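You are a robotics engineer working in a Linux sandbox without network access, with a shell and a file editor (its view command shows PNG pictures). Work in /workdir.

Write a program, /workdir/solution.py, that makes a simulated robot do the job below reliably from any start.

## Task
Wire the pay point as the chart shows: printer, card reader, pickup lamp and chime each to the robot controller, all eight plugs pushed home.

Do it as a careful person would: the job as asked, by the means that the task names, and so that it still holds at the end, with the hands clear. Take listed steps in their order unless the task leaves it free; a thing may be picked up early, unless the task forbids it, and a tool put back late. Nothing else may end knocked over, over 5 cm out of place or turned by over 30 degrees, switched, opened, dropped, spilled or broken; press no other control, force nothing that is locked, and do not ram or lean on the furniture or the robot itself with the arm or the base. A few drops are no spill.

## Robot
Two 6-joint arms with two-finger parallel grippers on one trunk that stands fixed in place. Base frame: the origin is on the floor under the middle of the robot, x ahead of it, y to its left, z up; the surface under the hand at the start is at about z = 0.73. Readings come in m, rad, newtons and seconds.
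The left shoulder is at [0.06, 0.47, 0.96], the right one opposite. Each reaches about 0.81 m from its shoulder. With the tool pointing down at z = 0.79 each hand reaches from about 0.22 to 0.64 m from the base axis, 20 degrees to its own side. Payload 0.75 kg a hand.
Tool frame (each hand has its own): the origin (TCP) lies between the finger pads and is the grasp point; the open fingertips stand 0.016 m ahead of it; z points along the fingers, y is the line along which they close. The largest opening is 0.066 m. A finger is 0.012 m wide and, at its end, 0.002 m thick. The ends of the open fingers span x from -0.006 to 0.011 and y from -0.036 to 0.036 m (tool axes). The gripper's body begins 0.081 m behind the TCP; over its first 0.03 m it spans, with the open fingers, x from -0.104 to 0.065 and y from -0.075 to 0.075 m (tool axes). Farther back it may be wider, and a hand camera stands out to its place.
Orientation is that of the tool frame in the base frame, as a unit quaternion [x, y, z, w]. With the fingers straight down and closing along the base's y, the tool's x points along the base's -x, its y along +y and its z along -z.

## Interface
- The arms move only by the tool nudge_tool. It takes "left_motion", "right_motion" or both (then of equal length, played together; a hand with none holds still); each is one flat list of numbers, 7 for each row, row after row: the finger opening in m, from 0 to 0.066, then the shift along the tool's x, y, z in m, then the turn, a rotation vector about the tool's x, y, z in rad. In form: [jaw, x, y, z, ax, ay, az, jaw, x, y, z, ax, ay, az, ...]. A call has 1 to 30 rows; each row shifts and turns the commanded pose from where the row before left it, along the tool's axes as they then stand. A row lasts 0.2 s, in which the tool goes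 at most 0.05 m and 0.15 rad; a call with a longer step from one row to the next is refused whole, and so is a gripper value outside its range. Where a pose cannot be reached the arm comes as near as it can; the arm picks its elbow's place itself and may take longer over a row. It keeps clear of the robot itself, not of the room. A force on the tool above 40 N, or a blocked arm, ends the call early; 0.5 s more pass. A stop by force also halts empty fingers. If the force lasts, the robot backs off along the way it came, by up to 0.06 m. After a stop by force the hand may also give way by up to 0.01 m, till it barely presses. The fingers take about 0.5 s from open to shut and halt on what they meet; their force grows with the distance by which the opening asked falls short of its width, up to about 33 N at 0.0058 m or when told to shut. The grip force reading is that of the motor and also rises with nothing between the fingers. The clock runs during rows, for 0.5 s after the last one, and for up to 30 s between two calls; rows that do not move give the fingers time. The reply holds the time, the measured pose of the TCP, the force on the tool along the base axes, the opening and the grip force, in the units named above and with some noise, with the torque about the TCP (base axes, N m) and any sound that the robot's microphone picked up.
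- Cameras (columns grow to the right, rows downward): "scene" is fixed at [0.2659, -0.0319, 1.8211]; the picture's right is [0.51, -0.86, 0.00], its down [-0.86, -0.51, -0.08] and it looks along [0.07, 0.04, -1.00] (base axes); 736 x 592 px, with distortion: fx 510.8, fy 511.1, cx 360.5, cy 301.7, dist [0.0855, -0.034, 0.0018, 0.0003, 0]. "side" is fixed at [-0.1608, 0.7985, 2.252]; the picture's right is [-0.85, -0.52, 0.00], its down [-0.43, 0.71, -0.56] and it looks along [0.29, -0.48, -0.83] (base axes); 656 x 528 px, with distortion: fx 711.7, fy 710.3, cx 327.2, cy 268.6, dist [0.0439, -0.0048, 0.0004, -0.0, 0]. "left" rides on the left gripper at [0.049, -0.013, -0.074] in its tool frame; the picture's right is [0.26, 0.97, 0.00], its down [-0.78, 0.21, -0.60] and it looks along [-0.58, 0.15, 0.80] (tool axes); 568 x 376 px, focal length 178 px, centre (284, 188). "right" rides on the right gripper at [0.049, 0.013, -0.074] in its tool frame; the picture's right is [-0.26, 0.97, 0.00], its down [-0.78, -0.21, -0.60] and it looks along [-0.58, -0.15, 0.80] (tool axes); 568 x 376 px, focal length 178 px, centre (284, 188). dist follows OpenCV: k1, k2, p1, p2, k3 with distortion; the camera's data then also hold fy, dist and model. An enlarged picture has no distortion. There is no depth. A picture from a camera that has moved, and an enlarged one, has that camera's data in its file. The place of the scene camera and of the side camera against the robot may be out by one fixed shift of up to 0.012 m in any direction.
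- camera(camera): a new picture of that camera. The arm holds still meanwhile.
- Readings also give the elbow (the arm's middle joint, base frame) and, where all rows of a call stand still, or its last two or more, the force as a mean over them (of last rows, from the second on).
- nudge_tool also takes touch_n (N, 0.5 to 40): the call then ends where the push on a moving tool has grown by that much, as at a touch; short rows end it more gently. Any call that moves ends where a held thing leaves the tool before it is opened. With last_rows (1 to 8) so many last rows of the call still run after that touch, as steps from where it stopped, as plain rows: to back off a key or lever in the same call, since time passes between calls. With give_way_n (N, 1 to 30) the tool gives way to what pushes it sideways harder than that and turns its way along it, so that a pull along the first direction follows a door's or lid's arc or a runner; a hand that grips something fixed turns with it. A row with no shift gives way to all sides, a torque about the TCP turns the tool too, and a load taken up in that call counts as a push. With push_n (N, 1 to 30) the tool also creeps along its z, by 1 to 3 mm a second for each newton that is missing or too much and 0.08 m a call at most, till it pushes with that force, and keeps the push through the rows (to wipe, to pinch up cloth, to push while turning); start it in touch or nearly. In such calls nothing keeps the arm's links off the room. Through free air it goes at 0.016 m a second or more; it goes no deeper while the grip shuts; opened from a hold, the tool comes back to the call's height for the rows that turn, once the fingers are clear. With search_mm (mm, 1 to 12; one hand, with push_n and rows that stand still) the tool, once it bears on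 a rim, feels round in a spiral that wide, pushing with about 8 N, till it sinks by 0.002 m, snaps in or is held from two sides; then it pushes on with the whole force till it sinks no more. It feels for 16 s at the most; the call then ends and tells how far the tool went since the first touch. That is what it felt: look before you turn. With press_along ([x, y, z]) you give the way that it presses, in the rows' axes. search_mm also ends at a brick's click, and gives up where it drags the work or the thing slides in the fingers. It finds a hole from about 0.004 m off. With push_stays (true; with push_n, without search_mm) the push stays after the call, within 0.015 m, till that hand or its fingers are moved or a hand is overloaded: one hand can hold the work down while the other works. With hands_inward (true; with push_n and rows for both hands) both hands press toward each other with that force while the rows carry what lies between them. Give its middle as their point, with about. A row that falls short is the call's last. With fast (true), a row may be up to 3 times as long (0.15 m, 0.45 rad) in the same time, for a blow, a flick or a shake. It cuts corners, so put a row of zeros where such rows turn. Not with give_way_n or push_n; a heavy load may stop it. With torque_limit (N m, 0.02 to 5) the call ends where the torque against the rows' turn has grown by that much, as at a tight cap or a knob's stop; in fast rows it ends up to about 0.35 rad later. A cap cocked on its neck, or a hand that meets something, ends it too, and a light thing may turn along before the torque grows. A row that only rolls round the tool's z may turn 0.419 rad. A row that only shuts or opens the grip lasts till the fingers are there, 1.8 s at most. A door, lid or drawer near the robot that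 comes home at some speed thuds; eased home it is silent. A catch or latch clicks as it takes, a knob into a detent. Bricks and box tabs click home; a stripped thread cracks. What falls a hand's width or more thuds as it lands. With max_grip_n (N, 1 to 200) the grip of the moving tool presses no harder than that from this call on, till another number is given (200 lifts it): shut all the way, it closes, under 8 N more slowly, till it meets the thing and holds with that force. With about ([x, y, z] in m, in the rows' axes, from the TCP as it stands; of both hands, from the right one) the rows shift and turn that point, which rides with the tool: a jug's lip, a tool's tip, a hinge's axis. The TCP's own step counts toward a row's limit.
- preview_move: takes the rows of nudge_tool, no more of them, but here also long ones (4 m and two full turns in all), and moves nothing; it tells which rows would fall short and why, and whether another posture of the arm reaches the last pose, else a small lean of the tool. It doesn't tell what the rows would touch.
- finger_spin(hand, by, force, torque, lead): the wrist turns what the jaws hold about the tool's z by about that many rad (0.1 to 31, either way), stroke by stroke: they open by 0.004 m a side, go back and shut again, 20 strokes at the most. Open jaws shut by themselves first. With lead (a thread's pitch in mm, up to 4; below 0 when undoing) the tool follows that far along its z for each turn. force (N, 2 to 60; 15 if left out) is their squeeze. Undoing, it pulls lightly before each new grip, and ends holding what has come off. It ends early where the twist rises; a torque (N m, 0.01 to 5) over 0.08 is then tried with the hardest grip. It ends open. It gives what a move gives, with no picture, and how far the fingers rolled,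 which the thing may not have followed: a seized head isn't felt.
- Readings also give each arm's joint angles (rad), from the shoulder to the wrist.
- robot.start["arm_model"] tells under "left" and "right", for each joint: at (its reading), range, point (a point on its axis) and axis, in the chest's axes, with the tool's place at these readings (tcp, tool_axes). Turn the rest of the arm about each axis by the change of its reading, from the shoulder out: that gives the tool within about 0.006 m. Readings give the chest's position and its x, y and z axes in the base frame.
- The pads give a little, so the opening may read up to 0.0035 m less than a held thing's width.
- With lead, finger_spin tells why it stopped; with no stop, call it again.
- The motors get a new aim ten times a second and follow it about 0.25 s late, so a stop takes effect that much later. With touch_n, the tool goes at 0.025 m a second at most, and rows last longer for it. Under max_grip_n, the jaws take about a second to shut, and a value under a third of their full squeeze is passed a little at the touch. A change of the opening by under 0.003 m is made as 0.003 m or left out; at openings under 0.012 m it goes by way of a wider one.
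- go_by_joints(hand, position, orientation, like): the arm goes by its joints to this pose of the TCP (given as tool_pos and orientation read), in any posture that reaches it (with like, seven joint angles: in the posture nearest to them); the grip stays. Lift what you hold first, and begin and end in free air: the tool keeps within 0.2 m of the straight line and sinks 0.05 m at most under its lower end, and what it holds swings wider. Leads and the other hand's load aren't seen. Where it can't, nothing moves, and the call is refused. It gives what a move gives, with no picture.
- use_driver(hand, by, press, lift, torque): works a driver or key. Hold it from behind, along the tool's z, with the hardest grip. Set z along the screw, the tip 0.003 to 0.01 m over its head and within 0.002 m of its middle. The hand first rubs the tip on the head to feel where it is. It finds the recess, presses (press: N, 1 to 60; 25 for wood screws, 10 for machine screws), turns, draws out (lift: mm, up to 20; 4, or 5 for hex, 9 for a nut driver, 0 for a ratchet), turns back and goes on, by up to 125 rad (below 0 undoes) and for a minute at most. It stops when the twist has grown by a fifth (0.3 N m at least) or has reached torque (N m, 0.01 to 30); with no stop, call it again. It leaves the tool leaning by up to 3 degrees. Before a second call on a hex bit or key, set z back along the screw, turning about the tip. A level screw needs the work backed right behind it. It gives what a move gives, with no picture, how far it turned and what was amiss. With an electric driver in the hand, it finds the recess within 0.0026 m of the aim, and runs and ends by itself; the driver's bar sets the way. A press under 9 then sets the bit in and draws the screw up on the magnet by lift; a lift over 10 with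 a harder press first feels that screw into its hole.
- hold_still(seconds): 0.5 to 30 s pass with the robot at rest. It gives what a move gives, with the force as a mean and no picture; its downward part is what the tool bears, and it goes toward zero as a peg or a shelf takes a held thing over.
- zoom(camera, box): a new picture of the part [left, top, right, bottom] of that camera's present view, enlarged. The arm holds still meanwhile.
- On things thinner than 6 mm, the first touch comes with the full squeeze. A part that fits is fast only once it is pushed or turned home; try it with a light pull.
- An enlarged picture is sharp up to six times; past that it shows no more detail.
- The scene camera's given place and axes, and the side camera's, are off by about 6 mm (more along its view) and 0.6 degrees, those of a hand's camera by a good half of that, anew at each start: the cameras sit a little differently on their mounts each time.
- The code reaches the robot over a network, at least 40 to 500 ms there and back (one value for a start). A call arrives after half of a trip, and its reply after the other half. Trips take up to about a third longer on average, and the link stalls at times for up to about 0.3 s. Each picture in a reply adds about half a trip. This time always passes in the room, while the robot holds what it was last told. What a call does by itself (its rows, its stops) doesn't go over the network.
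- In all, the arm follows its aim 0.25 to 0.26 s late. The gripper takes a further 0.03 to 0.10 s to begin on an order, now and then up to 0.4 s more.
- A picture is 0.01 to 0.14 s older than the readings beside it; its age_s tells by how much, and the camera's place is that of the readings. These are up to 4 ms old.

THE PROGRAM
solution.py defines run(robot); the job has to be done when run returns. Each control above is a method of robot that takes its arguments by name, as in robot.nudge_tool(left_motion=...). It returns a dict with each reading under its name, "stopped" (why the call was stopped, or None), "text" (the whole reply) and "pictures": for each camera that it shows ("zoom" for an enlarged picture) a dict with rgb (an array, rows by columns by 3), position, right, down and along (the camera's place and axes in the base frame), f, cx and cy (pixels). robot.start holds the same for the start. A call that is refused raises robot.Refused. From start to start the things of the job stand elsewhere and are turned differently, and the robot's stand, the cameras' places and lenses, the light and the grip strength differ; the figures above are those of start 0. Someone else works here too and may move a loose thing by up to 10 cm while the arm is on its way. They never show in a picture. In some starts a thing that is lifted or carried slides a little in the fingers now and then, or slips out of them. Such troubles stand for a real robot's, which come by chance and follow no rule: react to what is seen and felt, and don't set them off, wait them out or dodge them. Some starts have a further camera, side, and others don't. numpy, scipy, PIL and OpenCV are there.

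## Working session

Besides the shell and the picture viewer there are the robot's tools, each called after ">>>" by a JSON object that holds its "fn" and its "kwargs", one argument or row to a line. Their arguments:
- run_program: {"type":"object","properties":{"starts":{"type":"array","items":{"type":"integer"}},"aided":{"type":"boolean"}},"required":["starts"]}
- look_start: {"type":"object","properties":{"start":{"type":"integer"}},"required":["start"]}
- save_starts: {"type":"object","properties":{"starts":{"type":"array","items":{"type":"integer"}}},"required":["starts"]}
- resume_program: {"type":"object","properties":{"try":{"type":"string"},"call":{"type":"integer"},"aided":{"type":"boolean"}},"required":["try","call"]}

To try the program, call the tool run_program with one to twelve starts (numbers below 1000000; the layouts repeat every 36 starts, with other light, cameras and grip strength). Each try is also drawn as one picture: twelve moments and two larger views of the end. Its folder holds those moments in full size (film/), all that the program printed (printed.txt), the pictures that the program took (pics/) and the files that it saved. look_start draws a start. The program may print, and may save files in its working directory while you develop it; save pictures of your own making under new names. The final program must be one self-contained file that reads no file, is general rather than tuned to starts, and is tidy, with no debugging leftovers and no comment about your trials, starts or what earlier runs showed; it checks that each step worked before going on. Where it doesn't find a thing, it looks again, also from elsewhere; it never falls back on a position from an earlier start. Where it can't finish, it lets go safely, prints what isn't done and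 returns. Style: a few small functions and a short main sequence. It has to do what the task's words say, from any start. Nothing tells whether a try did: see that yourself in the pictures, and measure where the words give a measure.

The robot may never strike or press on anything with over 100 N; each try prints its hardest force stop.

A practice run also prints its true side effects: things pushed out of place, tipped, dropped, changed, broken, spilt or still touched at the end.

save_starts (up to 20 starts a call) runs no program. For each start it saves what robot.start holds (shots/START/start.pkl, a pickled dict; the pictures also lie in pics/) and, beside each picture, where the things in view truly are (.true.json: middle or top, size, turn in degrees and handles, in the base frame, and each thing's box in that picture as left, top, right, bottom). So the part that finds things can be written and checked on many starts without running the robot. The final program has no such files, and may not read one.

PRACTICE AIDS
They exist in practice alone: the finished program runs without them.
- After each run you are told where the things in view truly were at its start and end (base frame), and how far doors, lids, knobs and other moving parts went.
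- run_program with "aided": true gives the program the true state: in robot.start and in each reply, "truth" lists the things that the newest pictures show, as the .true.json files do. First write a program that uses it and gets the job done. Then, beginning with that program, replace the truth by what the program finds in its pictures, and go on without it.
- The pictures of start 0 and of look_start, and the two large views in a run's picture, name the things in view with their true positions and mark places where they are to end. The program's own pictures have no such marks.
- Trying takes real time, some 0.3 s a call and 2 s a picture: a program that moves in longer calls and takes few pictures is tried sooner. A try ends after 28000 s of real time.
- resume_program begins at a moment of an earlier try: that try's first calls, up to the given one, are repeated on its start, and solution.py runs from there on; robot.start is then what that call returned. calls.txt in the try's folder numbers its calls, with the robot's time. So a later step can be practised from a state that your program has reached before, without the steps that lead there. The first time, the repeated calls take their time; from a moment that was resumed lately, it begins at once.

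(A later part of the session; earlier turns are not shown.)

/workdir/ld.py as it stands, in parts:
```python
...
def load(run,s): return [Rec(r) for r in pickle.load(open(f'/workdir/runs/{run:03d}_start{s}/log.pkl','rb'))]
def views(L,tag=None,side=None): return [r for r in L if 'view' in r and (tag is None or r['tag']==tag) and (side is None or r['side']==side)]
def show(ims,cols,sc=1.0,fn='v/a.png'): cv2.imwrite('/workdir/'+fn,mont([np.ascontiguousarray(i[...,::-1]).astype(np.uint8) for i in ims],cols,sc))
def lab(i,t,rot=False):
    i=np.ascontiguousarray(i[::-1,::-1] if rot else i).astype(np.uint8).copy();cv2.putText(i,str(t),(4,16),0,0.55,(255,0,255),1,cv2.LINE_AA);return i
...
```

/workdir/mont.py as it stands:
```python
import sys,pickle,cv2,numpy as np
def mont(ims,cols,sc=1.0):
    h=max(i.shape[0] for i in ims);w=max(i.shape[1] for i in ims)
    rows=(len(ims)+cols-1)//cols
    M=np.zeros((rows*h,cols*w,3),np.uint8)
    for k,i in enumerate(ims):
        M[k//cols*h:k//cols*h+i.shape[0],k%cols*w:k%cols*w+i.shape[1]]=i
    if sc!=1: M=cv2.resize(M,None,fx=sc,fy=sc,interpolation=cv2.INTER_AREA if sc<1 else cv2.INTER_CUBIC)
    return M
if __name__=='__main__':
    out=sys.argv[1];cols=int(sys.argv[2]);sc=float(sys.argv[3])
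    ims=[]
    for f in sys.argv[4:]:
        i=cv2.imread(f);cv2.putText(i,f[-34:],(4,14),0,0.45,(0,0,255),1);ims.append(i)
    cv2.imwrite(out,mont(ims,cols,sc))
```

```bash
cd /workdir && cat src/c_plugs.py src/f_handling.py
```

```text
# ---------------------------------------------------------------- the plugs

def solid(back, front, width, height, radius):
    """Points on a bar along x with rounded edges (mm); without height it is round."""
    turns = (np.arange(32) + 0.5) * np.pi / 16
    circle = np.c_[np.cos(turns), np.sin(turns)]
    core = np.sign(circle) * (np.array([width, height]) / 2 - radius) if height else circle * (width / 2 - radius)
    return MM * np.concatenate([np.c_[np.full(32, end + way * radius * (np.sin(a) - 1)), core + circle * radius * np.cos(a)]
                                for end, way in ((back, -1), (front, 1)) for a in np.linspace(0, np.pi / 2, 4)])


class Lead:
    """A lead and its plugs. A plug's frame is on its axis where body and metal tip meet; x points forward."""

    def __init__(self, colour, body, tip, sockets):
        self.colour, self.sockets = colour, sockets
        self.length, self.width, self.height = 0.03, body[0] * MM, (body[1] or body[0]) * MM
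        self.reach = tip[0] * MM
        self.body = solid(-30, 0, *body, 2) if body[1] else np.r_[solid(-30, -1, *body, 1), solid(-1, 0, *body, 0.05)]
        self.tip = solid(-1, tip[0] - 1, *tip[1:], 0.2)
        self.boot = np.r_[solid(-30, -29, 9, 0, 0.1), solid(-42, -30, 6, 0, 0.1)]

    def likeness(self, rgb, table):
        """From 0 to 1, how much each pixel has the lead's colour, given the table's."""
        tones = np.log(rgb + 10) - np.log(table + 10)
        r, g, b = np.moveaxis(tones, -1, 0)
        if self.colour == "white":
            hue = np.minimum((b - (r + g) / 2) / 0.08, 3 - np.ptp(tones, axis=-1) / 0.2)
            return np.clip(np.minimum(hue, (g + 0.7) / 0.25), 0, 1).astype(np.float32)
        hue = dict(red=(r - np.maximum(g, b) - 0.25) / 0.6, green=(g - (r + b) / 2 - np.maximum(b - g, 0) * 2) / 0.5,
                   blue=(b - np.maximum(r, g) - 0.15) / 0.5)[self.colour]
        return np.clip(hue, 0, 1).astype(np.float32)

    def parts(self, inside, outside):
        """From 0 to 1, how much two samples of colour and likeness look like the two sides of a plug's outline."""
        change = inside - outside
        if self.colour == "white":
            return inside[..., 3] * np.clip(np.maximum(2 * change[..., 3], change[..., 2] / 15), 0, 1)
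        return np.clip(2 * change[..., 3], 0, 1)


BLUE = Lead("blue", (15, 14), (13, 11.7, 8), ("printer NET", "controller NET"))
WHITE = Lead("white", (17, 12), (9, 12, 4.5), ("reader DATA", "controller PAY"))
GREEN = Lead("green", (12, 0), (14, 3.5, 0), ("controller SOUND", "chime IN"))
RED = Lead("red", (13, 0), (9.5, 5.5, 0), ("controller LAMP", "lamp POWER"))
LEADS = [BLUE, GREEN, WHITE, RED]


def shade(view, solids):
    """The pixels that these convex solids cover."""
    mask = np.zeros(view.grey.shape, np.uint8)
    for points in solids:
        cv2.fillConvexPoly(mask, cv2.convexHull(np.clip(view.project(points), -9999, 9999).round().astype(np.int32)), 1)
    return mask


def overlaid(view, lead, pose):
    """The share of a plug's top, toward its front, that shows the colour of another lead."""
    top = cv2.erode(shade(view, [carry(pose, np.maximum(lead.body, [-0.018, -1, 0.002]))]), np.ones((15, 15)))
    smooth = cv2.GaussianBlur(view.rgb, (0, 0), 1.5)
    colours = {other: other.likeness(smooth, view.table) > 0.5 for other in LEADS}
    foreign = cv2.morphologyEx(np.uint8(~colours.pop(lead) & (sum(colours.values()) > 0)), cv2.MORPH_OPEN, np.ones((9, 9)))
    return (foreign * top > shade(view, view.hidden[:1])).sum() / max(top.sum(), 1)


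# How far a plug may be shifted and turned from where it is looked for, the likeliest case first.
LYING = np.array([[0.004, 0.004, 0.0007, 0.02, 0.02, 0.15], [0.005, 0.005, 0.002, 0.3, 0.12, 0.15]])
HELD = np.outer([0.07, 0.35, 1, 2.5], [0.003, 0.0005, 0.003, 0.01, 0.1, 0.01])
PLUGGED = np.array([[0.004, 0.0005, 0.0005, 0.02, 0.05, 0.07]])


def fit_plug(view, lead, pose, spread):
    """Draws a plug's pose to its outline in a picture; also gives the share of the outline that fits."""
    pixel = norm(pose[:3, 3] - view.pose[:3, 3]) / view.lens[0, 0]
    smooth = cv2.GaussianBlur(view.rgb, (0, 0), 0.8)
    layers, dice = np.dstack([smooth, lead.likeness(smooth, view.table)]), np.random.default_rng(0)

    def contrast(pixels, normals, gap):
        inside, outside = (sample(layers, pixels + normals * way * gap) for way in (-1, 1))
        return norm((inside - outside)[..., :3], axis=-1), lead.parts(inside, outside)

    def rim(now):
        points, normals = outline(view, lead.body, now, 120)
        covered = shade(view, [carry(now, lead.boot), *view.hidden[:1]])
        shown = (sample(covered, view.project(carry(now, points))[None] + normals * 2)[0] == 0) & view.sees(carry(now, points))
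        return points[shown], normals[shown]

    six = np.zeros(6)
    for width, gap in ((1.2, 1.2), (0.4, 0.7)):
        points, normals = rim(pose @ offset(six))
        if len(points) < 30:
            return pose, 0
        trials = six + dice.normal(size=(4000, 6)) * spread * width * (np.arange(4000) > 0)[:, None]
        moved = np.einsum("nij,mj->nmi", Rotation.from_rotvec(trials[:, 3:]).as_matrix(), points) + trials[:, None, :3]
        edge, parts = contrast(view.project(carry(pose, moved)), normals, max(1.5, gap * MM / pixel))
        six = trials[((np.minimum(edge / 20, 1) * parts).mean(1) - 0.005 * ((trials / spread) ** 2).sum(1)).argmax()]
    for reach in np.maximum(np.array([1.5, 1, 0.6]) * MM / pixel, 2.5):
        points, normals = rim(pose @ offset(six))
        if len(points) < 30:
            return pose, 0
        pixels, steps = view.project(carry(pose @ offset(six), points)), np.linspace(-reach, reach, 33)
        lines = pixels[:, None] + normals[:, None] * steps[:, None]
        scores = contrast(lines, normals[:, None], 1)[0] * contrast(lines, normals[:, None], max(1.5, 0.4 * MM / pixel))[1]
        along, strength = strongest(scores, steps)
        good, pixels = strength > 4, pixels + normals * along[:, None]

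        def errors(trial):
            return ((view.project(carry(pose @ offset(trial), points)) - pixels) * normals).sum(1)[good] * 3 / reach

        six = estimate(errors, np.zeros(6), np.diag(spread ** 2), six)[0]
    return pose @ offset(six), (abs(errors(six)) < 1.5).sum() / len(points)


def best_fit(view, lead, pose, spreads, least=0.55):
    """The plug's pose, or None; a wider spread is tried while the fit is poor, and has to fit clearly better."""
    plug, quality = None, least - 0.1
    for spread in spreads:
        if quality < 0.85:
            fit = fit_plug(view, lead, pose, spread)
            plug, quality = fit if fit[1] > quality + 0.1 else (plug, quality)
    return plug


# ---------------------------------------------------------------- handling a plug

# The corner of a finger that comes nearest the table, and how far behind a plug's shoulder it belongs.
LOW, GRASP = np.array([7.5, 0, 16]) * MM, 0.019
SPARE = 0.018
# Heights on the way down to a grip, and the share of the joints' play that is left at each.
DESCENT = (0.05, 0.6), (0.02, 0.2)


def heading(pose):
    return np.arctan2(pose[1, 0], pose[0, 0])


def home(socket):
    """The pose of a plug that is home in this socket."""
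    return frame(np.array([0, SOCKETS[socket][0], SOCKET_HEIGHT]) * MM)


def astride(lead, plug, tilt, above=0.0):
    """The tool with its fingers either side of a plug, or so far above that."""
    pose = hand_pose((0, 0, 0), heading(plug), tilt)
    pose[:3, 3] = carry(plug, -X * GRASP) + Z * (above + 0.0007 - lead.height / 2) - carry(pose, LOW)
    return pose


def sight(arm, lead, plug, spreads, least=0.55):
    """Looks closely at a plug that is not in the hand; gives its pose, or None."""
    arm.locate(arm.look([0, plug[1, 3], 0.03], 2))
    return best_fit(arm.look(carry(plug, -X * 0.012), 3.5), lead, plug, spreads, least)


def sink(arm, pose, short):
    """Lowers the open fingers toward pose, unless the hand meets something."""
    arm.near(pose, short)
    if arm.wrench[2] > 9 and (arm.tool() - pose)[2, 3] > 0.005:
        raise Trouble(f"something is under the {arm.side} hand")


def pinch(arm, pose):
    """Lowers the fingers the last bit of the way to pose and shuts them, without bearing on the table."""
    sink(arm, frame(Z * 0.009) @ pose, 0)
    for _ in range(3):
        sink(arm, pose, 0)
        if (arm.tool() - pose)[2, 3] < (0.0035 if arm.wrench[2] > 4 else 0.001):
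            break
    if (arm.tool() - pose)[2, 3] > 0.004:
        raise Trouble(f"something is under the {arm.side} fingers")
    if arm.wrench[2] > 4:
        arm.press(arm.tool(), Z, arm.tool()[:3, 3])
    arm.grip(0)


def check_grip(arm, lead):
    if not -0.003 < arm.width - lead.width < -0.0002:
        raise Trouble(f"the fingers do not hold the {lead.colour} plug alone")


def look_at_held(arm, lead, held):
    check_grip(arm, lead)
    return arm.look(carry(arm.tool() @ held, [-0.004, 0, 0.002]), 3.6)


def take(arm, lead, plug, tilt, spreads, snug=False):
    """Grips a plug and gives its pose in the hand. A snug grip is by the nose and needs little room beside it."""
    arm.jaw, hold = (lead.width + 0.006, frame(X * 0.011)) if snug else (lead.width + SPARE, frame())
    arm.go(frame(-X * 0.02) @ astride(lead, plug, tilt, 0.1))
    sense = arm.senses(astride(lead, plug, tilt), -Z)
    for above, short in DESCENT:
        sink(arm, astride(lead, plug @ hold, tilt, above), short * sense)
        plug = sight(arm, lead, plug, spreads)
        if plug is None:
            raise Trouble(f"the {lead.colour} plug is not where it was seen")
    pinch(arm, astride(lead, plug @ hold, tilt, max(lead.height / 2 + 0.0008 - plug[2, 3], 0)))
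    check_grip(arm, lead)
    held = inv(arm.tool()) @ plug
    held[:3, :3], held[1, 3] = hand_pose((0, 0, 0), 0, tilt)[:3, :3].T, 0
    return held


def lift(arm, lead, held):
    """Draws a gripped plug back, from under what may hang over its nose, and raises it."""
    back = -0.035 * (arm.tool() @ held)[:3, 0]
    arm.go(frame([min(back[0], 0), back[1], 0.008]) @ arm.tool(), 0.02)
    x, _, z = arm.tool()[:3, 3]
    arm.go(frame([min(-0.07 - x, 0), 0, 0.09 - z]) @ arm.tool(), 0.02)
    view = look_at_held(arm, lead, held)
    if overlaid(view, lead, arm.tool(view.q) @ held) > 0.1:
        raise Trouble(f"another cable is caught in the fingers with the {lead.colour} plug")


def lower(arm):
    """Brings the fingers straight down to the table."""
    for height in (0.012, 0.002):
        arm.near(frame(Z * min(height - carry(arm.tool(), LOW)[2], 0)) @ arm.tool(), 0)


def let_go(arm):
    with suppress(Trouble):
        arm.unbend()
    arm.grip(min(max(arm.jaw, arm.width + SPARE), OPEN))
    arm.go(frame([-0.012, 0, 0.05]) @ arm.tool(), 0.02)


def give_up(arm):
    """Sets down what the fingers hold, clear of the devices, and takes the hand away."""
    with suppress(Trouble):
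        if arm.jaw == 0 and arm.width > 0.002 and carry(arm.tool(), LOW)[2] > 0.015:
            arm.go(frame(X * min(-0.11 - arm.tool()[0, 3], 0)) @ arm.tool(), 0.02)
            lower(arm)
    with suppress(Trouble):
        let_go(arm)


def relay(arm, lead, plug, tilt, spot, snug):
    """Lays a plug down at another spot."""
    lift(arm, lead, take(arm, lead, plug, tilt, LYING, snug))
    arm.go(astride(lead, spot, tilt, 0.06), 0.025)
    lower(arm)
    let_go(arm)


def tug(arm, pose, shift):
    """Grips a cable with the tool at pose and draws it along, with the fingers above other cables."""
    arm.jaw = 0.026
    arm.go(frame([-0.02, 0, 0.1]) @ pose)
    arm.locate(arm.look([0, pose[1, 3], 0.03], 2))
    sense = arm.senses(pose, -Z)
    for above, short in DESCENT:
        sink(arm, frame(Z * above) @ pose, short * sense)
    pinch(arm, pose)
    if not 0.001 < arm.width < 0.009:
        raise Trouble("the fingers do not hold the cable alone")
    arm.go(frame(Z * 0.028) @ pose, 0.02)
    arm.go(frame(shift + Z * 0.028) @ pose, 0.015)
    lower(arm)
    let_go(arm)


class Insertion:
    """A held plug on its way into a socket. Depths are those of its tip behind the device's face."""

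    def __init__(self, arm, lead, held, socket):
        self.arm, self.lead, self.home = arm, lead, home(socket)
        self.held = self.first = held
        arm.snapped = False

    def at(self, depth):
        return frame(X * (depth - self.lead.reach)) @ self.home @ inv(self.held)

    def tip(self):
        return carry(self.arm.tool() @ self.held, X * self.lead.reach) - self.home[:3, 3]

    def look(self, first=False):
        """Sees how the plug sits in the fingers now, and where the hand is."""
        arm, lead = self.arm, self.lead
        view = look_at_held(arm, lead, self.held)
        tool = arm.tool(view.q)
        plug = best_fit(view, lead, tool @ self.held, HELD[first:])
        if plug is None:
            raise Trouble(f"the {lead.colour} plug does not show well in the fingers")
        view.hidden += [carry(plug, lead.body), carry(plug, lead.tip)]
        arm.locate(view)
        self.held = inv(tool) @ plug
        slip = step(self.first, self.held)
        if not -0.22 < slip[4] < 0.45 or not -0.006 < slip[0] < 0.009:
            raise Trouble(f"the {lead.colour} plug has slid in the fingers")

    def line_up(self):
        """Comes down over any cables to just before the socket."""
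        arm = self.arm
        arm.go(frame(Z * 0.04) @ self.at(-0.055), 0.025)
        arm.locate(arm.look(self.home[:3, 3], 2))
        self.look()
        sense = arm.senses(self.at(0), X)
        arm.near(frame(Z * 0.005) @ self.at(-0.028), sense)
        arm.near(self.at(-0.02), 0.4 * sense)
        arm.near(self.at(-0.014), 0.2 * sense, 0.012)
        self.look()
        for depth in (-0.006, -0.0025):
            arm.near(self.at(depth), 0, 0.012)
        if norm(self.tip()[1:]) > 0.0006:
            arm.near(self.at(-0.0015), 0, 0.012)

    def enter(self):
        """Puts the tip into the socket, feeling for it if the tip lands on the rim."""
        self.arm.near(self.at(0.0035), 0, 0.012)
        if self.tip()[0] < 0.0012 and norm(self.tip()[1:]) < 0.003:
            self.arm.play([self.arm.q] * 3, push_n=8, search_mm=3, press_along=self.held[:3, 0].tolist())
            if not self.arm.snapped:
                self.look()
        return self.tip()[0] > 0.0012 and norm(self.tip()[1:]) < 0.003 or self.arm.snapped

    def lean(self, depth, force):
        self.arm.press(self.at(depth), X * force, self.home[:3, 3])

    def push_home(self):
        """Pushes straight along the plug, harder as it resists, till it snaps in; then seats it firmly."""
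        force = 4
        while not self.arm.snapped and force < 27 and self.tip()[0] < self.lead.reach - 0.0005:
            depth = self.tip()[0]
            self.lean(depth + 0.001, force)
            force += 3 * (self.tip()[0] < depth + 0.0007)
        for force in (12, 17):
            self.lean(self.tip()[0] + 0.001, force)


def plug_in(arm, lead, plug, tilt, socket):
    """Takes a plug from the table to its socket. Once it is in there, it is let go of and never pulled."""
    insertion = Insertion(arm, lead, take(arm, lead, plug, tilt, LYING), socket)
    lift(arm, lead, insertion.held)
    insertion.look(first=True)
    for _ in range(3):
        insertion.line_up()
        if insertion.enter():
            with suppress(Trouble):
                insertion.push_home()
            return let_go(arm)
        arm.go(frame(-X * 0.015) @ arm.tool(), 0.012)
    raise Trouble(f"the {lead.colour} plug does not find {socket}")


def push_again(arm, lead, plug, tilt, socket):
    """Pushes home a plug that is in its socket already."""
    with suppress(Trouble):
        Insertion(arm, lead, take(arm, lead, plug, tilt, PLUGGED), socket).push_home()
    let_go(arm)


def inspect(arm, lead, socket):
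    """The pose of the plug that is in this socket, or None."""
    arm.jaw = OPEN
    for back, tilt in ((0.025, 0.2), (0.035, 0.5)):
        arm.go(frame(-X * back) @ astride(lead, home(socket), tilt, 0.05))
        plug = sight(arm, lead, frame(-X * 0.002) @ home(socket), PLUGGED, 0.65)
        if plug is not None:
            return plug
    return None
```

```bash
cd /workdir && cat src/d_arm.py; cat t12.py; cat src/dev2.py; cat src/exp9.py; ls; ls tries 2>/dev/null | tail -30
```

```text
# ---------------------------------------------------------------- the arms

# Where the cameras first look for the row, in the base frame; its true place is found from the lettering.
ROW_GUESS = np.array([0.55, -0.04, 0.73])
# What an arm learns about itself, with the spread it starts from.
JOINT, ROW, MOUNT, SLACK = slice(0, 6), slice(6, 12), slice(12, 18), slice(18, 24)
SPREAD = np.r_[[0.05] * 6, 0.04, 0.08, 0.01, 0.002, 0.002, 0.03, [0.005] * 3, [0.006] * 3, [0.0008] * 3, [0.003] * 3]
# How far a joint's command can turn back before friction lets the joint follow (rad).
PLAY = np.array([0.02, 0.03, 0.025, 0.02, 0.02, 0.02])
STIFFNESS = np.array([90, 230, 220, 50, 115, 40])
OPEN = 0.066


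def hand_pose(place, heading, tilt):
    """The tool with its fingers leaning by tilt from straight down toward heading."""
    return frame(place, Z * heading) @ frame(turn=Y * (np.pi - tilt))


def finger(side, jaw, length=14):
    """The wedge at a finger's end, in the tool's frame."""
    corners = np.array([corner for d in (0, length) for corner in (
        [7.5 + 0.18 * d, 0.09 * d, 16 - d], [7.5 + 0.19 * d, 1.6 + 0.47 * d, 16 - d], [-2.55 - 0.34 * d, 0.09 * d, 16 - d])])
    return (corners * MM + Y * jaw / 2) * [1, side, 1]


def fit_fingers(view, mount):
    """The shift of the camera on the hand that puts the open fingers where they show, or None."""
    def edges(shift):
        view.pose = frame(shift) @ mount
        points, normals = map(np.concatenate, zip(*(outline(view, finger(side, OPEN), np.eye(4), 80) for side in (-1, 1))))
        return points[points[:, 2] > 0.003], normals[points[:, 2] > 0.003]

    light = np.minimum(cv2.GaussianBlur(view.grey, (0, 0), 1), np.median(view.grey[:100]))
    soft, (points, normals) = cv2.GaussianBlur(light, (0, 0), 3), edges(np.zeros(3))
    shifts = np.mgrid[-16:17, -16:17, -16:17].reshape(3, -1).T[::2] * MM
    pixels = view.project(points - shifts[:, None])
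    shift = shifts[(sample(soft, pixels + 4 * normals) - sample(soft, pixels - 4 * normals)).sum(1).argmax()]
    for reach in (10, 6, 3):
        points, normals = edges(shift)
        pixels, steps = view.project(points), np.arange(-reach, reach + 0.1, 0.5)
        along, strength = strongest(np.gradient(sample(light, pixels[:, None] + normals[:, None] * steps[:, None]), axis=1), steps)
        good, pixels = (strength > 4) & view.sees(points), pixels + normals * along[:, None]

        def errors(trial):
            return ((view.project(points, frame(trial) @ mount) - pixels) * normals).sum(1)[good] * 6 / reach

        shift = estimate(errors, shift, np.eye(3) * 0.005 ** 2)[0]
    return shift if (abs(errors(shift)) < 2).sum() > 0.6 * len(points) else None


class Arm:
    """One arm with its camera. It moves in the row's frame and learns how its readings err."""
    USED = [0, 1, 3, 4, 5, 6]

    def __init__(self, robot, side, faces):
        self.robot, self.side, self.faces, self.sign = robot, side, faces, 1 if side == "left" else -1
        start, model = robot.start, robot.start["arm_model"][side]
        chest = frame(start["chest position"], Rotation.from_matrix(np.transpose(start["chest axes"])).as_rotvec())
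        self.zero, self.limits = np.array(model["at"])[self.USED], np.array(model["range"])[self.USED]
        self.points = carry(chest, np.array(model["point"])[self.USED])
        self.axes = np.array(model["axis"])[self.USED] @ chest[:3, :3].T
        self.axes /= norm(self.axes, axis=1)[:, None]
        self.rest = chest @ frame(model["tcp"], Rotation.from_matrix(np.transpose(model["tool_axes"])).as_rotvec())
        self.belief, self.cov = np.zeros(len(SPREAD)), np.diag(SPREAD ** 2)
        self.jaw, self.snapped, self.table = OPEN, False, None
        self.read(start)
        self.mount = inv(self.chain(self.q)[0]) @ View(start["pictures"][side]).pose
        self.located_at = self.q

    @property
    def middle(self):
        """Where the robot's middle is along the row."""
        return -ROW_GUESS[1] - self.belief[ROW][1]

    def chain(self, q):
        """The tool's pose in the base frame as the motors have it, and its Jacobian."""
        pose, axes, points = np.eye(4), np.empty((6, 3)), np.empty((6, 3))
        for i, (axis, point, angle) in enumerate(zip(self.axes, self.points, q - self.zero)):
            axes[i], points[i] = pose[:3, :3] @ axis, carry(pose, point)
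            joint = frame(turn=axis * angle)
            joint[:3, 3] = point - joint[:3, :3] @ point
            pose = pose @ joint
        pose = pose @ self.rest
        return pose, np.r_[np.cross(axes, pose[:3, 3] - points).T, axes.T]

    def unchain(self, pose, q):
        """The joint angles near q that give this pose in the base frame, or None."""
        for _ in range(40):
            now, jacobian = self.chain(q)
            error = (step(now, pose).reshape(2, 3) @ now[:3, :3].T).ravel()
            if abs(error).max() < 1e-5:
                return q
            change = np.linalg.solve(jacobian.T @ jacobian + 1e-6 * np.eye(6), jacobian.T @ error)
            q = q + change * min(1, 0.3 / abs(change).max())
        return None

    def tool(self, q=None, belief=None):
        """Where the tool truly is."""
        q, belief = self.q if q is None else q, self.belief if belief is None else belief
        return inv(frame(ROW_GUESS) @ offset(belief[ROW])) @ self.chain(q + belief[JOINT])[0] @ offset(belief[SLACK])

    def eye(self, q=None, belief=None):
        belief = self.belief if belief is None else belief
        return self.tool(q, belief) @ offset(belief[MOUNT]) @ self.mount

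    def joints(self, pose):
        """The joint angles, with the wrist bent the usual way, that truly put the tool at pose, or None."""
        target = frame(ROW_GUESS) @ offset(self.belief[ROW]) @ pose @ inv(offset(self.belief[SLACK]))
        q = self.unchain(target, np.array([0.7, 0.4, 1.8, 0, 0.9, 0.7]))
        if q is None:
            return None
        if q[4] < 0:
            q = q + [0, 0, 0, np.pi, -2 * q[4], np.pi]
        q = (q - self.belief[JOINT] + np.pi) % (2 * np.pi) - np.pi
        return q if ((q > self.limits[:, 0] + 0.02) & (q < self.limits[:, 1] - 0.02)).all() else None

    def read(self, reply):
        def reading(name):
            return np.array(reply[f"{self.side}_{name}"])

        q = reading("joint angles")[self.USED]
        pose, jacobian = self.chain(q)
        miss = step(pose, frame(reading("tool_pos"), Rotation.from_quat(reading("orientation")).as_rotvec()))
        weights = np.r_[[1 / 0.0001] * 3, [1 / 0.001] * 3]
        rows = np.r_[jacobian * weights[:, None], np.eye(6) / 0.0008]
        self.q = q + np.linalg.lstsq(rows, np.r_[(miss.reshape(2, 3) @ pose[:3, :3].T).ravel() * weights, [0] * 6], rcond=None)[0]
        self.width, self.wrench, self.reply = float(reading("width")), np.r_[reading("ft_force"), reading("torque")], reply

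    def play(self, path, **options):
        """Shifts the command as the tool would move through these joint angles; False if it was stopped."""
        poses = [self.chain(q)[0] for q in [self.q, *path]]
        rows = [[self.jaw, *step(a, b)] for a, b in zip(poses, poses[1:])]
        for first in range(0, len(rows), 30):
            motion = {f"{self.side}_motion": np.ravel(rows[first:first + 30]).tolist()}
            try:
                self.read(self.robot.nudge_tool(**motion, **options))
            except self.robot.Refused as refusal:
                raise Trouble(f"a move was refused: {refusal}")
            self.snapped |= "snap" in self.reply["text"]
            if self.reply["stopped"]:
                return False
        return True

    def glide(self, goal, stride=0.035, rest=1):
        """Takes the tool along a straight line toward these joint angles. Friction may leave it short."""
        start, end = self.chain(self.q)[0][:3, 3], self.chain(goal)[0][:3, 3]
        turn = abs(goal - self.q)
        path = []
        count = int(max(norm(end - start), (turn.sum() + turn[3:].max()) / 7.5, turn.sum() / 3.8 * (stride > 0.02)) / stride) + 1
        for share in np.arange(1, count + 1) / count:
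            q = self.q + (goal - self.q) * share
            for _ in range(3):
                pose, jacobian = self.chain(q)
                arm, miss = jacobian[:3, :3], start + (end - start) * share - pose[:3, 3]
                q[:3] += np.linalg.solve(arm.T @ arm + 1e-3 * np.eye(3), arm.T @ miss)
            path.append(q)
        if not self.play(path + path[-1:] * rest):
            raise Trouble(f"the {self.side} hand was stopped: {self.reply['stopped']}")

    def angles(self, pose):
        q = self.joints(pose)
        if q is None:
            raise Trouble(f"the {self.side} hand cannot reach {pose[:3, 3].round(2)}")
        return q

    def go(self, pose, stride=0.035):
        """Moves through free air to about pose, or nearer the middle of its range if that suits the arm ill."""
        ease = np.array([-0.12, self.middle + 0.22 * self.sign, pose[2, 3]]) - pose[:3, 3]
        for _ in range(10):
            goal = self.joints(pose)
            if goal is not None and goal[2] > 0.35 and goal[4] > 0.18:
                break
            pose = frame(0.01 * ease / norm(ease)) @ pose
        goal = self.angles(pose)
        for _ in range(3):
            self.glide(goal, stride)
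            if norm((self.tool() - pose)[:3, 3]) < 0.008:
                break

    def senses(self, pose, way):
        """The sense in which each joint turns as the tool comes to pose along way."""
        return np.where(self.angles(pose) > self.angles(frame(-0.01 * way) @ pose), 1, -1)

    def near(self, pose, short, stride=0.02):
        """Moves to pose but for this share of each joint's play, so that no joint will have to turn back."""
        self.glide(self.angles(pose) - short * PLAY, stride)

    def bend(self, goal, torques=0):
        """Bends the soft joints so that, once at goal, they give just these torques."""
        self.glide(goal + (torques + self.chain(self.q)[1].T @ self.wrench) / STIFFNESS, 0.004, 3)
        self.wrench[:3] = self.reply.get(f"{self.side}_mean force", self.wrench[:3])

    def press(self, pose, force, point):
        """Has the tool, once at pose, push with just this force through point."""
        axes = offset(self.belief[ROW])[:3, :3]
        wrench = np.r_[axes @ force, axes @ np.cross(point - self.tool()[:3, 3], force)]
        self.bend(self.angles(pose), self.chain(self.q + self.belief[JOINT])[1].T @ wrench)

    def unbend(self):
        """Takes the load out of the joints, so that the hand does not spring aside when it lets go."""
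        for _ in range(3):
            if norm(self.wrench[:3]) > 1.2:
                self.bend(self.q)

    def grip(self, jaw):
        self.jaw = jaw
        self.play([self.q] * 3)

    def look(self, point, times):
        """A picture round a point, enlarged so many times."""
        whole = View(self.robot.start["pictures"][self.side])
        size = np.array(whole.grey.shape[::-1])
        half = size / times / 2
        middle = np.clip(whole.project(point, self.eye()), half, size - half)
        box = np.r_[middle - half, middle + half].round().astype(int).tolist()
        view = View(self.robot.zoom(camera=self.side, box=box)["pictures"]["zoom"])
        q = self.unchain(view.pose @ inv(self.mount), self.q)
        view.q = self.q if q is None else q
        view.pose, view.table = self.eye(view.q), self.table
        view.hidden = [carry(self.tool(view.q), finger(side, self.width + 0.001, 75)) for side in (-self.sign, self.sign)]
        return view

    def find_fingers(self):
        """Learns how the camera sits on the hand from the outline of the open fingers."""
        self.grip(OPEN)
        view = self.look(carry(self.tool(), Z * 0.012), 2.3)
        self.mount = inv(self.chain(self.q)[0]) @ self.chain(view.q)[0] @ self.mount
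        self.table = np.median(view.rgb[:len(view.rgb) // 3].reshape(-1, 3), 0)
        shift = fit_fingers(view, self.mount)
        if shift is not None:
            self.belief[MOUNT][:3] = shift
            self.cov[MOUNT, MOUNT] = np.diag(np.r_[[0.0002] * 3, [0.006] * 3] ** 2)
        return shift is not None

    def locate(self, view):
        """Corrects the belief by the lettering in a picture; False if too little of it shows."""
        keep = np.ones(len(SPREAD))
        keep[SLACK] = np.exp(-norm(view.q - self.located_at) / 0.5)
        mean, cov = self.belief * keep, self.cov * np.outer(keep, keep) + np.diag(SPREAD ** 2 * (1.01 - keep ** 2) * (np.arange(24) >= 18))

        def fit(found, noise, guess):
            result = estimate(lambda b: (view.project(found[:, :3], self.eye(view.q, b)) - found[:, 3:]).ravel() / noise, mean, cov, guess)
            view.pose = self.eye(view.q, result[0])
            return result

        lost = self.cov[ROW, ROW][1, 1] > 0.04 ** 2
        afar = norm(view.q - self.located_at) > 0.3
        best, known = (0, []), self.eye(view.q, mean)
        middle = np.array([0, known[1, 3], 0.04])
        for scale, roll in [(s, r) for s in (0.85, 1, 1.18) for r in (-0.07, 0, 0.07)] if lost else [(1, 0)] * int(afar):
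            view.pose = frame(middle, X * roll) @ frame((known[:3, 3] - middle) * scale - known[:3, 3]) @ known
            best = max(best, self.faces.search(view, (150, 60) if lost else (20, 20)), key=lambda result: result[0])
        view.pose, belief = known, mean
        if len(best[1]) >= 2:
            belief = fit(best[1], 6, mean)[0]
        for reach in (3, 1.2, 0.8):
            found = self.faces.match(view, reach)
            if len(found) < (15 if lost else 3 if afar else 1):
                view.pose = self.eye(view.q)
                return False
            belief, spread = fit(found, 0.5, belief)
        self.belief, self.cov, self.located_at = belief, spread, view.q
        return True
# offline planner check on logged first surveys: t12.py run start[:survey],...
from ld import *
import core as S,sys,time,geo
from core import *
F=Faces()
def P(p): return "None" if p is None else "(%d %d %d)" % (p[0, 3] * 1000, p[1, 3] * 1000, np.degrees(heading(p)))
S.plug_in=lambda a,l,p,t,s: print('      plug_in',a.side,P(p),s,int(np.degrees(t)))
S.relay=lambda a,l,p,t,s: print('      relay',a.side,P(p),P(s),int(np.degrees(t)))
S.tug=lambda a,p,s: print('      tug',a.side,P(p),s)
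Wiring.use=lambda w,a:a;Wiring.check=lambda *a:None
def setup(run,item):
    s,k=(list(map(int,item.split(':')))+[0])[:2]
    class R_: start=geo.start(0)
    R=views(load(run,s),'survey')[4*k:4*k+4];V=[mk(r,S) for r in R];arms=[]
    for k in (0,2):
        r=R[k];a=Arm(R_,r['side'],F);a.belief,a.cov,a.mount=r['belief'].copy(),r['cov'].copy(),r['mount'];arms.append(a)
    w=Wiring(arms);w.scene=Scene(V);return w
def story(f,layout,pile):
    out=[]
    while True:
        M=[(f.move(layout,pile,i,j,g),i,j,g) for i,h in enumerate(HOMES) for j,g in enumerate(h) if layout[i][j]!=g]
        if not M: return ' '.join(out)
        c,i,j,g=min(M);seen=[];rest=f.rest;f.rest=lambda l,p:seen.append((l,p)) or 0
        now=f.move(layout,pile,i,j,g);f.rest=rest;layout,pile=seen[0]
        out.append(LEADS[i].colour[0]+'LR'[j]+('(%.1f)'%now if now>0.05 else ''))
if __name__=='__main__':
  for item in sys.argv[2].split(','):
    w=setup(int(sys.argv[1]),item);t=time.time();w.share_out();f=w.forecast
    O=sorted([(c,n,s,a) for l in LEADS for s in l.sockets for c,n,a in w.options(l,s)],key=lambda o:o[0])
    print(item,'%.1fs'%(time.time()-t),*sorted(a.colour[0]+'>'+b.colour[0] for a,b in f.pile),'|',story(f,f.layout,f.pile),'|',*['%s %s %.2f;'%(o[1],o[2].replace('controller ','').split()[-1]+'p'*('printer' in o[2]),o[0]) for o in O[:4]],end='')
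    t=time.time()
    try:O[0][3]()
    except Trouble as e: print(e)
    if time.time()-t>3: print('        %.1fs'%(time.time()-t))


def wrap(obj, name, after=None, before=None):
    f = getattr(obj, name) if obj else globals()[name]
    def g(*a, **k):
        if before: before(*a, **k)
        r = f(*a, **k)
        if after: after(r, *a, **k)
        return r
    if obj: setattr(obj, name, g)
    else: globals()[name] = g

def P(p): return "None" if p is None else "(%d %d %d)" % (p[0, 3] * 1000, p[1, 3] * 1000, np.degrees(heading(p)))

def state(i, tag):
    a = i.arm
    print("  %s n%d tip" % (tag, a.robot.n), i.tip() * 1000, "rot", step(i.home, a.tool() @ i.held)[3:].round(3) * 1000, "F", a.wrench[:3], "w %.1f" % (a.width * 1000), "slip", (step(i.first, i.held) * 1000)[[0, 2, 4]].round(1))

def _fit(r, view, lead, pose, spread):
    n = getattr(view, "note", None)
    if n is not None:
        n.setdefault("fits", []).append((lead.colour, pose, spread, r[0], float(r[1])))
        if view.lens[0, 0] > 500: print("   fit", n.get("view"), lead.colour, "%.2f" % r[1], (step(pose, r[0]) * 1000).round(1))
wrap(None, "fit_plug", _fit)
wrap(None, "pinch", lambda r, a, pose: print("  pinched n%d" % a.robot.n, "miss", (a.tool() - pose)[:3, 3] * 1000, "w %.1f" % (a.width * 1000), "grip", a.reply[a.side + "_grip_force"]))
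wrap(Insertion, "line_up", lambda r, i: state(i, "lined"))
wrap(Insertion, "enter", lambda r, i: state(i, "entered %s" % r))
wrap(Insertion, "lean", lambda r, i, d, f: state(i, "lean %d" % f))
wrap(Insertion, "look", lambda r, i, **k: state(i, "looked"))
T = lambda a: "n%d t%d %s" % (a.robot.n, a.reply["time_s"], a.side)
for _n in ("plug_in", "push_again"):
    wrap(None, _n, before=lambda a, lead, plug, tilt, s, _n=_n: print("=====", _n, T(a), lead.colour, P(plug), s, "tilt %d" % np.degrees(tilt), "q", a.joints(astride(lead, home(s), tilt))))
wrap(None, "relay", before=lambda a, lead, plug, tilt, s, snug: print("===== relay" + " snug" * snug, T(a), lead.colour, P(plug), P(s), "tilt %d" % np.degrees(tilt)))
wrap(None, "tug", before=lambda a, pose, shift: print("===== tug", T(a), P(pose), shift))
wrap(Wiring, "draw_out", before=lambda w, lead, s: print("DRAW", s, P(w.loose.get(s))))
wrap(Wiring, "share_out", lambda r, w: print("PILE", *sorted(a.colour[0] + ">" + b.colour[0] for a, b in w.forecast.pile), "rest %.2f" % w.forecast.rest(w.forecast.layout, w.forecast.pile)))
wrap(None, "inspect", lambda r, a, lead, s: print("  INSPECT n%d" % a.robot.n, s, None if r is None else (step(home(s), r) * 1000).round(1)))
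wrap(Wiring, "survey", lambda r, w: print("SURVEY n%d" % w.arms[0].robot.n, " ".join(l.colour[0] + ":" + "".join(P(p) + "C" * w.scene.covered(l, p) for p in w.scene.plugs[l]) for l in LEADS)))
wrap(None, "calibrate", lambda r, a: print("CAL", a.side, "row", (ROW_GUESS + a.belief[ROW][:3]) * 1000, "mount", a.belief[MOUNT][:3] * 1000))
wrap(Arm, "unbend", lambda r, a: print("  unbent n%d F" % a.robot.n, a.wrench[:3]))


MODEL = {'left': {'at': [1.05016, 0.25255, 0.0, 1.20131, 0.00087, 1.71007, 1.04545], 'range': [[-3.05433, 3.05433], [-1.81514, 1.22173], [0.0, 0.0], [0.03491, 3.10669], [-3.05433, 3.05433], [-1.8326, 2.19911], [-3.05433, 3.05433]], 'point': [[0.06, 0.47, -0.0481], [0.06, 0.47, 0.0], [0.06, 0.47, 0.0], [0.126, 0.3549, 0.2756], [0.2248, 0.1826, 0.2989], [0.2742, 0.0965, 0.3106], [0.2729, 0.0984, 0.2059]], 'axis': [[0.0, 0.0, -1.0], [0.8675, 0.4974, 0.0], [0.0, 0.0, 0.0], [0.8675, 0.4974, 0.0], [-0.494, 0.8616, -0.1167], [0.8676, 0.4973, -0.0009], [0.0119, -0.019, 0.9997]], 'slides': [False, False, False, False, False, False, False], 'tcp': [0.2719, 0.1002, 0.1109], 'tool_axes': [[-0.9999, 0.004, 0.0112], [0.0042, 0.9998, 0.0189], [-0.0111, 0.019, -0.9998]]}, 'right': {'at': [0.7004, 0.09599, 0.0, 1.44147, 0.0, 1.62577, 0.69569], 'range': [[-3.05433, 3.05433], [-1.81514, 1.22173], [0.0, 0.0], [0.03491, 3.10669], [-3.05433, 3.05433], [-1.8326, 2.19911], [-3.05433, 3.05433]], 'point': [[0.06, -0.47, -0.048], [0.06, -0.47, 0.0], [0.06, -0.47, 0.0], [0.1273, -0.4133, 0.2929], [0.2801, -0.2844, 0.2996], [0.3566, -0.22, 0.3029], [0.3548, -0.2215, 0.1982]], 'axis': [[0.0, 0.0, 1.0], [-0.6445, 0.7646, 0.0], [0.0, 0.0, 0.0], [-0.6445, 0.7646, 0.0], [0.7642, 0.6441, 0.0334], [-0.6445, 0.7646, 0.0], [-0.0164, -0.0139, -0.9998]], 'slides': [False, False, False, False, False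, False, False], 'tcp': [0.3534, -0.2228, 0.1032], 'tool_axes': [[-0.9999, -0.0037, 0.0157], [-0.0039, 0.9999, -0.0138], [-0.0156, -0.0139, -0.9998]]}}
_run = run
def run(robot):
    class R:
        Refused = robot.Refused
        def __getattr__(s, n): return getattr(robot, n)
    r = R(); r.start = dict(robot.start)
    say("keys", "arm_model" in r.start)
    r.start.setdefault("arm_model", MODEL)
    r.start["pictures"] = {s: robot.camera(camera=s)["pictures"][s] for s in ("left", "right")}
    _run(r)
_init = Wiring.__init__
def init(w, arms):
    _init(w, arms)
    for s in SOCKETS: w.tries["plug", s] = 1e-6
Wiring.__init__ = init
B.npy
an6.py
an7.py
ba.py
build.sh
calfit.py
cl.py
core.py
core_old.py
dims.py
dyn.py
ed.py
exp1.py
fing.py
fing2.py
geo.py
jt.py
kin.py
lay.py
ld.py
lg.sh
loc1.pkl
loc1.py
model0.py
mont.py
montr.py
pics
plugm.py
reach.py
rect1.py
runs
setmodel.py
sh.sh
shots
solution.py
src
src_014
src_016
src_019
src_020
src_021
start0
stiff.py
stiff2.py
t1.py
t10.py
t11.py
t12.py
t13.py
t14.py
t15.py
t16.py
t17.py
t18.py
t19.py
t2.py
t20.py
t21.py
t22.py
t23.py
t24.py
t25.py
t26.py
t27.py
t28.py
t29.py
t3.py
t30.py
t31.py
t32.py
t33.py
t34.py
t4.py
t5.py
t6.py
t7.py
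t8.py
t9.py
tri.py
v
vis.py
```

```bash
cd /workdir && ls runs | tail -70 | tr '\n' ' '; cat ld.py; cat t34.py; cat t8.py; cat sh.sh lg.sh; ls runs/024_start326 | head; ls shots | head -50 | tr '\n' ' '
```

```text
014_start68 015_start102 015_start104 015_start72 015_start73 015_start77 015_start79 015_start88 015_start92 015_start93 015_start94 015_start95 015_start99 016_start109 016_start111 016_start115 016_start124 016_start128 016_start129 016_start130 016_start135 017_start146 017_start147 017_start148 017_start150 017_start152 017_start153 017_start154 017_start155 018_start156 018_start157 018_start158 018_start159 018_start161 018_start162 018_start163 018_start168 019_start144 019_start169 019_start170 019_start173 019_start175 019_start177 019_start178 019_start179 020_start181 020_start187 020_start192 020_start195 020_start196 020_start201 020_start203 020_start213 021_start182 021_start183 021_start202 021_start205 021_start207 021_start208 021_start209 021_start210 023_start182 024_start326 024_start361 024_start399 024_start444 024_start489 024_start532 024_start573 024_start606 import pickle,glob,numpy as np,cv2
from mont import mont
np.set_printoptions(precision=2,suppress=True,linewidth=200)
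class Rec(dict):
    def __missing__(s,k):
        if k=='rgb': return cv2.imdecode(s['jpg'],1)
        raise KeyError(k)
def load(run,s): return [Rec(r) for r in pickle.load(open(f'/workdir/runs/{run:03d}_start{s}/log.pkl','rb'))]
def views(L,tag=None,side=None): return [r for r in L if 'view' in r and (tag is None or r['tag']==tag) and (side is None or r['side']==side)]
def show(ims,cols,sc=1.0,fn='v/a.png'): cv2.imwrite('/workdir/'+fn,mont([np.ascontiguousarray(i[...,::-1]).astype(np.uint8) for i in ims],cols,sc))
def lab(i,t,rot=False):
    i=np.ascontiguousarray(i[::-1,::-1] if rot else i).astype(np.uint8).copy();cv2.putText(i,str(t),(4,16),0,0.55,(255,0,255),1,cv2.LINE_AA);return i
def mk(r,S):
    v=S.View.__new__(S.View);v.rgb=r['rgb'].astype(np.float32);v.grey=v.rgb.mean(2);v.pose=r['pose'].copy();v.lens=r['lens'];v.q=r['q'];v.note={};v.table=r.get('table');v.hidden=r.get('hidden',[]);return v
# t34.py run start kind a b cols : pictures of a run without logs (kind: survey|close)
import sys,glob,json,cv2,numpy as np
from ld import show,lab
run,s,kind,a,b,cols=sys.argv[1:7];every=int(sys.argv[7]) if len(sys.argv)>7 else 1
fs=sorted(glob.glob(f'runs/{int(run):03d}_start{s}/pics/*_zoom.json'),key=lambda f:int(f.split('/')[-1].split('_')[0]))
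ims=[]
for f in fs:
    n=int(f.split('/')[-1].split('_')[0]);j=json.load(open(f))
    if not int(a)<=n<=int(b): continue
    F=j['f'] if 'f' in j else j.get('fx');z=j['position'][2];y=j['position'][1]
    if (kind=='survey' and z>1.1 and 0<y<0.25) or (kind=='close' and F>560): ims.append(lab(cv2.imread(f[:-4]+'png')[...,::-1],n,1))
print(len(ims));ims=ims[::every][:int(cols)*5];show(ims,int(cols),min(1,1600/568/int(cols)))
# t8.py run start first last [cols] : hand pictures with the fitted plugs
from ld import *
import core as S,sys
from core import *
run,s,a,b=map(int,sys.argv[1:5]);cols=int(sys.argv[5]) if len(sys.argv)>5 else 3
only=len(sys.argv)>6
L=load(run,s);ims=[]
for r in views(L):
    if not a<=r['view']<=b or (only and 'fits' not in r): continue
    v=mk(r,S);i=r['rgb'].copy()
    for c,p0,sp,P,q in r.get('fits',[]):
        lead=[l for l in LEADS if l.colour==c][0]
        for part in(lead.body,lead.tip):
            for u in v.project(carry(P,outline(v,part,P,40)[0])):
                if abs(u).max()<2000: cv2.circle(i,tuple((u*16).round().astype(int).tolist()),12,(255,0,255),-1,cv2.LINE_AA,4)
    ims.append(lab(i,(r['view'],r['side'],r['tag'],[round(f[4],2) for f in r.get('fits',[])][:4]),1))
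show(ims[:cols*4],cols,min(1,1500/568/cols))
#!/bin/bash
# sh.sh run start : short story
./lg.sh $1 $2 '=====|SURVEY|Starting|force|pop|thud|left the|blocked|entered False' 170 | sed 's/ q \[.*//; s/Starting over with this step/!!/; s/===== //; s/controller //; s/SURVEY n[0-9]*/   /; s/ t[0-9]* / /; s/ rot .*//; s/[bgwr]: //g; s/ r:$//; s/right /R /; s/left /L /' | cut -c1-${3:-120}
#!/bin/bash
# lg.sh run start regex
sed -e "s/np.float64//g; s/array//g; s/'stops so far[^']*'//; s/'stopped in row[^']*'//; s/[(),']//g; s/  */ /g; s/\[ /[/g; s/ \]/]/g; s/\[\]//" runs/$(printf %03d $1)_start$2/log.txt | grep -E "${3:-.}" | cut -c1-${4:-200}
calls.txt
film
film.png
pics
printed.txt
solution.py
0 1 10 11 12 13 14 15 16 17 18 182 19 2 20 21 22 23 24 25 26 27 28 29 3 30 31 32 33 34 35 4 5 6 7 8 9 
```

>>> {"fn": "look_start", "kwargs": {
  "start": 326
}}

```text
time_s: 0.0
left_tool_pos: [0.3286, 0.1311, 1.0458]
left_orientation: [0.002, 1.0, 0.009, -0.007]
left_ft_force: [-0.2, 0.5, 0.0]
left_torque: [0.0, 0.03, 0.02]
left_width: 0.066
left_grip_force: 0.1
left_joint angles: [0.901, 0.271, 0.0, 1.26, 0.0, 1.635, 0.897]
left_elbow: [0.145, 0.3621, 1.233]
right_tool_pos: [0.3133, -0.1634, 1.0519]
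right_orientation: [-0.003, 1.0, -0.009, -0.006]
right_ft_force: [-0.2, 0.3, -0.7]
right_torque: [0.0, 0.0, 0.0]
right_width: 0.066
right_grip_force: 0.0
right_joint angles: [0.881, 0.143, 0.0, 1.415, -0.002, 1.604, 0.876]
right_elbow: [0.1248, -0.3909, 1.2481]
chest position: [0.0001, 0.0, 0.9599]
chest axes: [[1.0, 0.0004, 0.0], [-0.0004, 1.0, 0.0], [0.0, 0.0, 1.0]]
pictures: runs/025_start326/pics/000_scene.png, runs/025_start326/pics/000_right.png, runs/025_start326/pics/000_left.png, runs/025_start326/pics/000_side.png
```

```bash
cd /workdir && cat > t35.py <<'E'
# t35.py run start k : the four survey pictures of survey k
from ld import *
import sys
run,s,k=map(int,sys.argv[1:4])
R=views(load(run,s),'survey')[4*k:4*k+4]
show([lab(r['rgb'],(r['view'],r['side']),1) for r in R],2,1.3)
E
python t35.py 21 182 0; ./sh.sh 21 182 110 | head -60
```

```text
    b:-149 16 -34-58 153 -33 g:-120 -20 10-90 -184 11 w:-161 144 5-185 308 8 r:-21 -292 1728 -449 17
relay n27 R green -90 -184 11 -130 -257 0 tilt 10
    b:-150 15 -35-57 152 -33 g:-120 -20 14-129 -257 -3 w:-161 144 6-185 308 6 r:27 -450 17-21 -293 16
relay n55 L white -161 144 6 -200 -3 0 tilt 22
    b:-174 14 -5C-73 152 0 g:-120 -20 14-129 -258 -3 w:-185 -20 -24-185 309 34 r:-22 -293 1828 -450 17
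plug_in n85 L blue -73 152 0 printer NET tilt 22
    b:-165 4 -51C g:-120 -20 15-129 -259 -4 w:-190 -8 -81C-183 308 21 r:-22 -292 1928 -450 17
plug_in n142 R green -120 -20 15 SOUND tilt 22
    b:-165 5 -50C g:-128 -262 -19 w:-190 -10 -79C-183 309 22 r:27 -450 17-21 -292 16
plug_in n201 L white -183 309 22 reader DATA tilt 32
    b:-165 5 -52C g:-128 -263 -19 w:-190 -10 -81C r:-22 -292 1827 -450 18
tug n251 L -219 75 120 [0. 0.06 0.]
    b:-175 55 -57C g:-128 -263 -20 w:-201 41 -87C r:-22 -292 1827 -450 17
tug n277 L -168 265 -170 [0. -0.06 0.]
    b:-173 57 -41C g:-128 -263 -19 w:-193 37 -65C r:27 -450 17-22 -292 17
plug_in n304 R red -22 -292 17 LAMP tilt 22
    b:-174 57 -44C g:-148 -230 -9C w:-193 37 -65C r:-42 -361 -55
plug_in n361 R red -42 -361 -55 lamp POWER tilt 22
    b:-173 57 -43C g:-139 -235 -16 w:-193 37 -65C
plug_in n413 R green -139 -235 -16 chime IN tilt 22
    b:-173 57 -40C w:-193 37 -66C
plug_in n470 L blue -173 57 -40 NET tilt 32
!!: something is under the L hand.
    b:-171 53 -42C w:-195 31 -71C
tug n496 L -237 117 130 [0. 0.06 0.]
    b:-181 101 -52C w:-203 85 -75C
relay n521 L blue -181 101 -52 -95 138 0 tilt 10
!!: something is under the L hand.
    b:-179 100 -49C w:-204 80 -75C
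tug n542 L -231 153 130 [-0.04 -0.06 0.]
    b:-229 41 -62C w:-252 28 -84C
plug_in n570 L blue -229 41 -62 NET tilt 26
!!: something is under the L hand.
    b:-226 36 -63C w:-252 21 -87C
tug n592 L -267 172 -110 [0. 0.06 0.]
    b:-237 84 -68C w:-264 73 -93C
relay n617 L white -264 73 -93 -130 26 0 tilt 26
!!: something is under the L hand.
    b:-236 81 -64C w:-262 69 -90C
tug n641 L -267 141 110 [0. -0.06 0.]
    b:-237 19 -69C w:-264 8 -96C
relay n669 L blue -237 19 -69 -130 78 0 tilt 10
!!: something is under the L hand.
    b:-236 15 -70C w:-265 3 -98C
plug_in n692 L blue -236 15 -70 NET tilt 26
!!: something is under the L hand.
    b:-234 11 -71C w:-262 1 -97C
tug n714 L -261 154 -110 [0. 0.06 0.]
    b:-235 66 -68C w:-263 54 -99C
relay n739 L blue -235 66 -68 -95 108 0 tilt 10
!!: something is under the L hand.
    b:-232 63 -63C w:-264 47 -95C
relay n761 R white -264 47 -95 -130 26 0 tilt 10
!!: something is under the R hand.
    b:-230 64 -61C w:-262 48 -94C
tug n784 L -258 123 110 [0. -0.06 0.]
    b:-232 11 -70C w:-258 -3 -98C
plug_in n812 L blue -232 11 -70 NET tilt 26
!!: something is under the L hand.
    b:-227 6 -71C w:-256 -9 -98C
```

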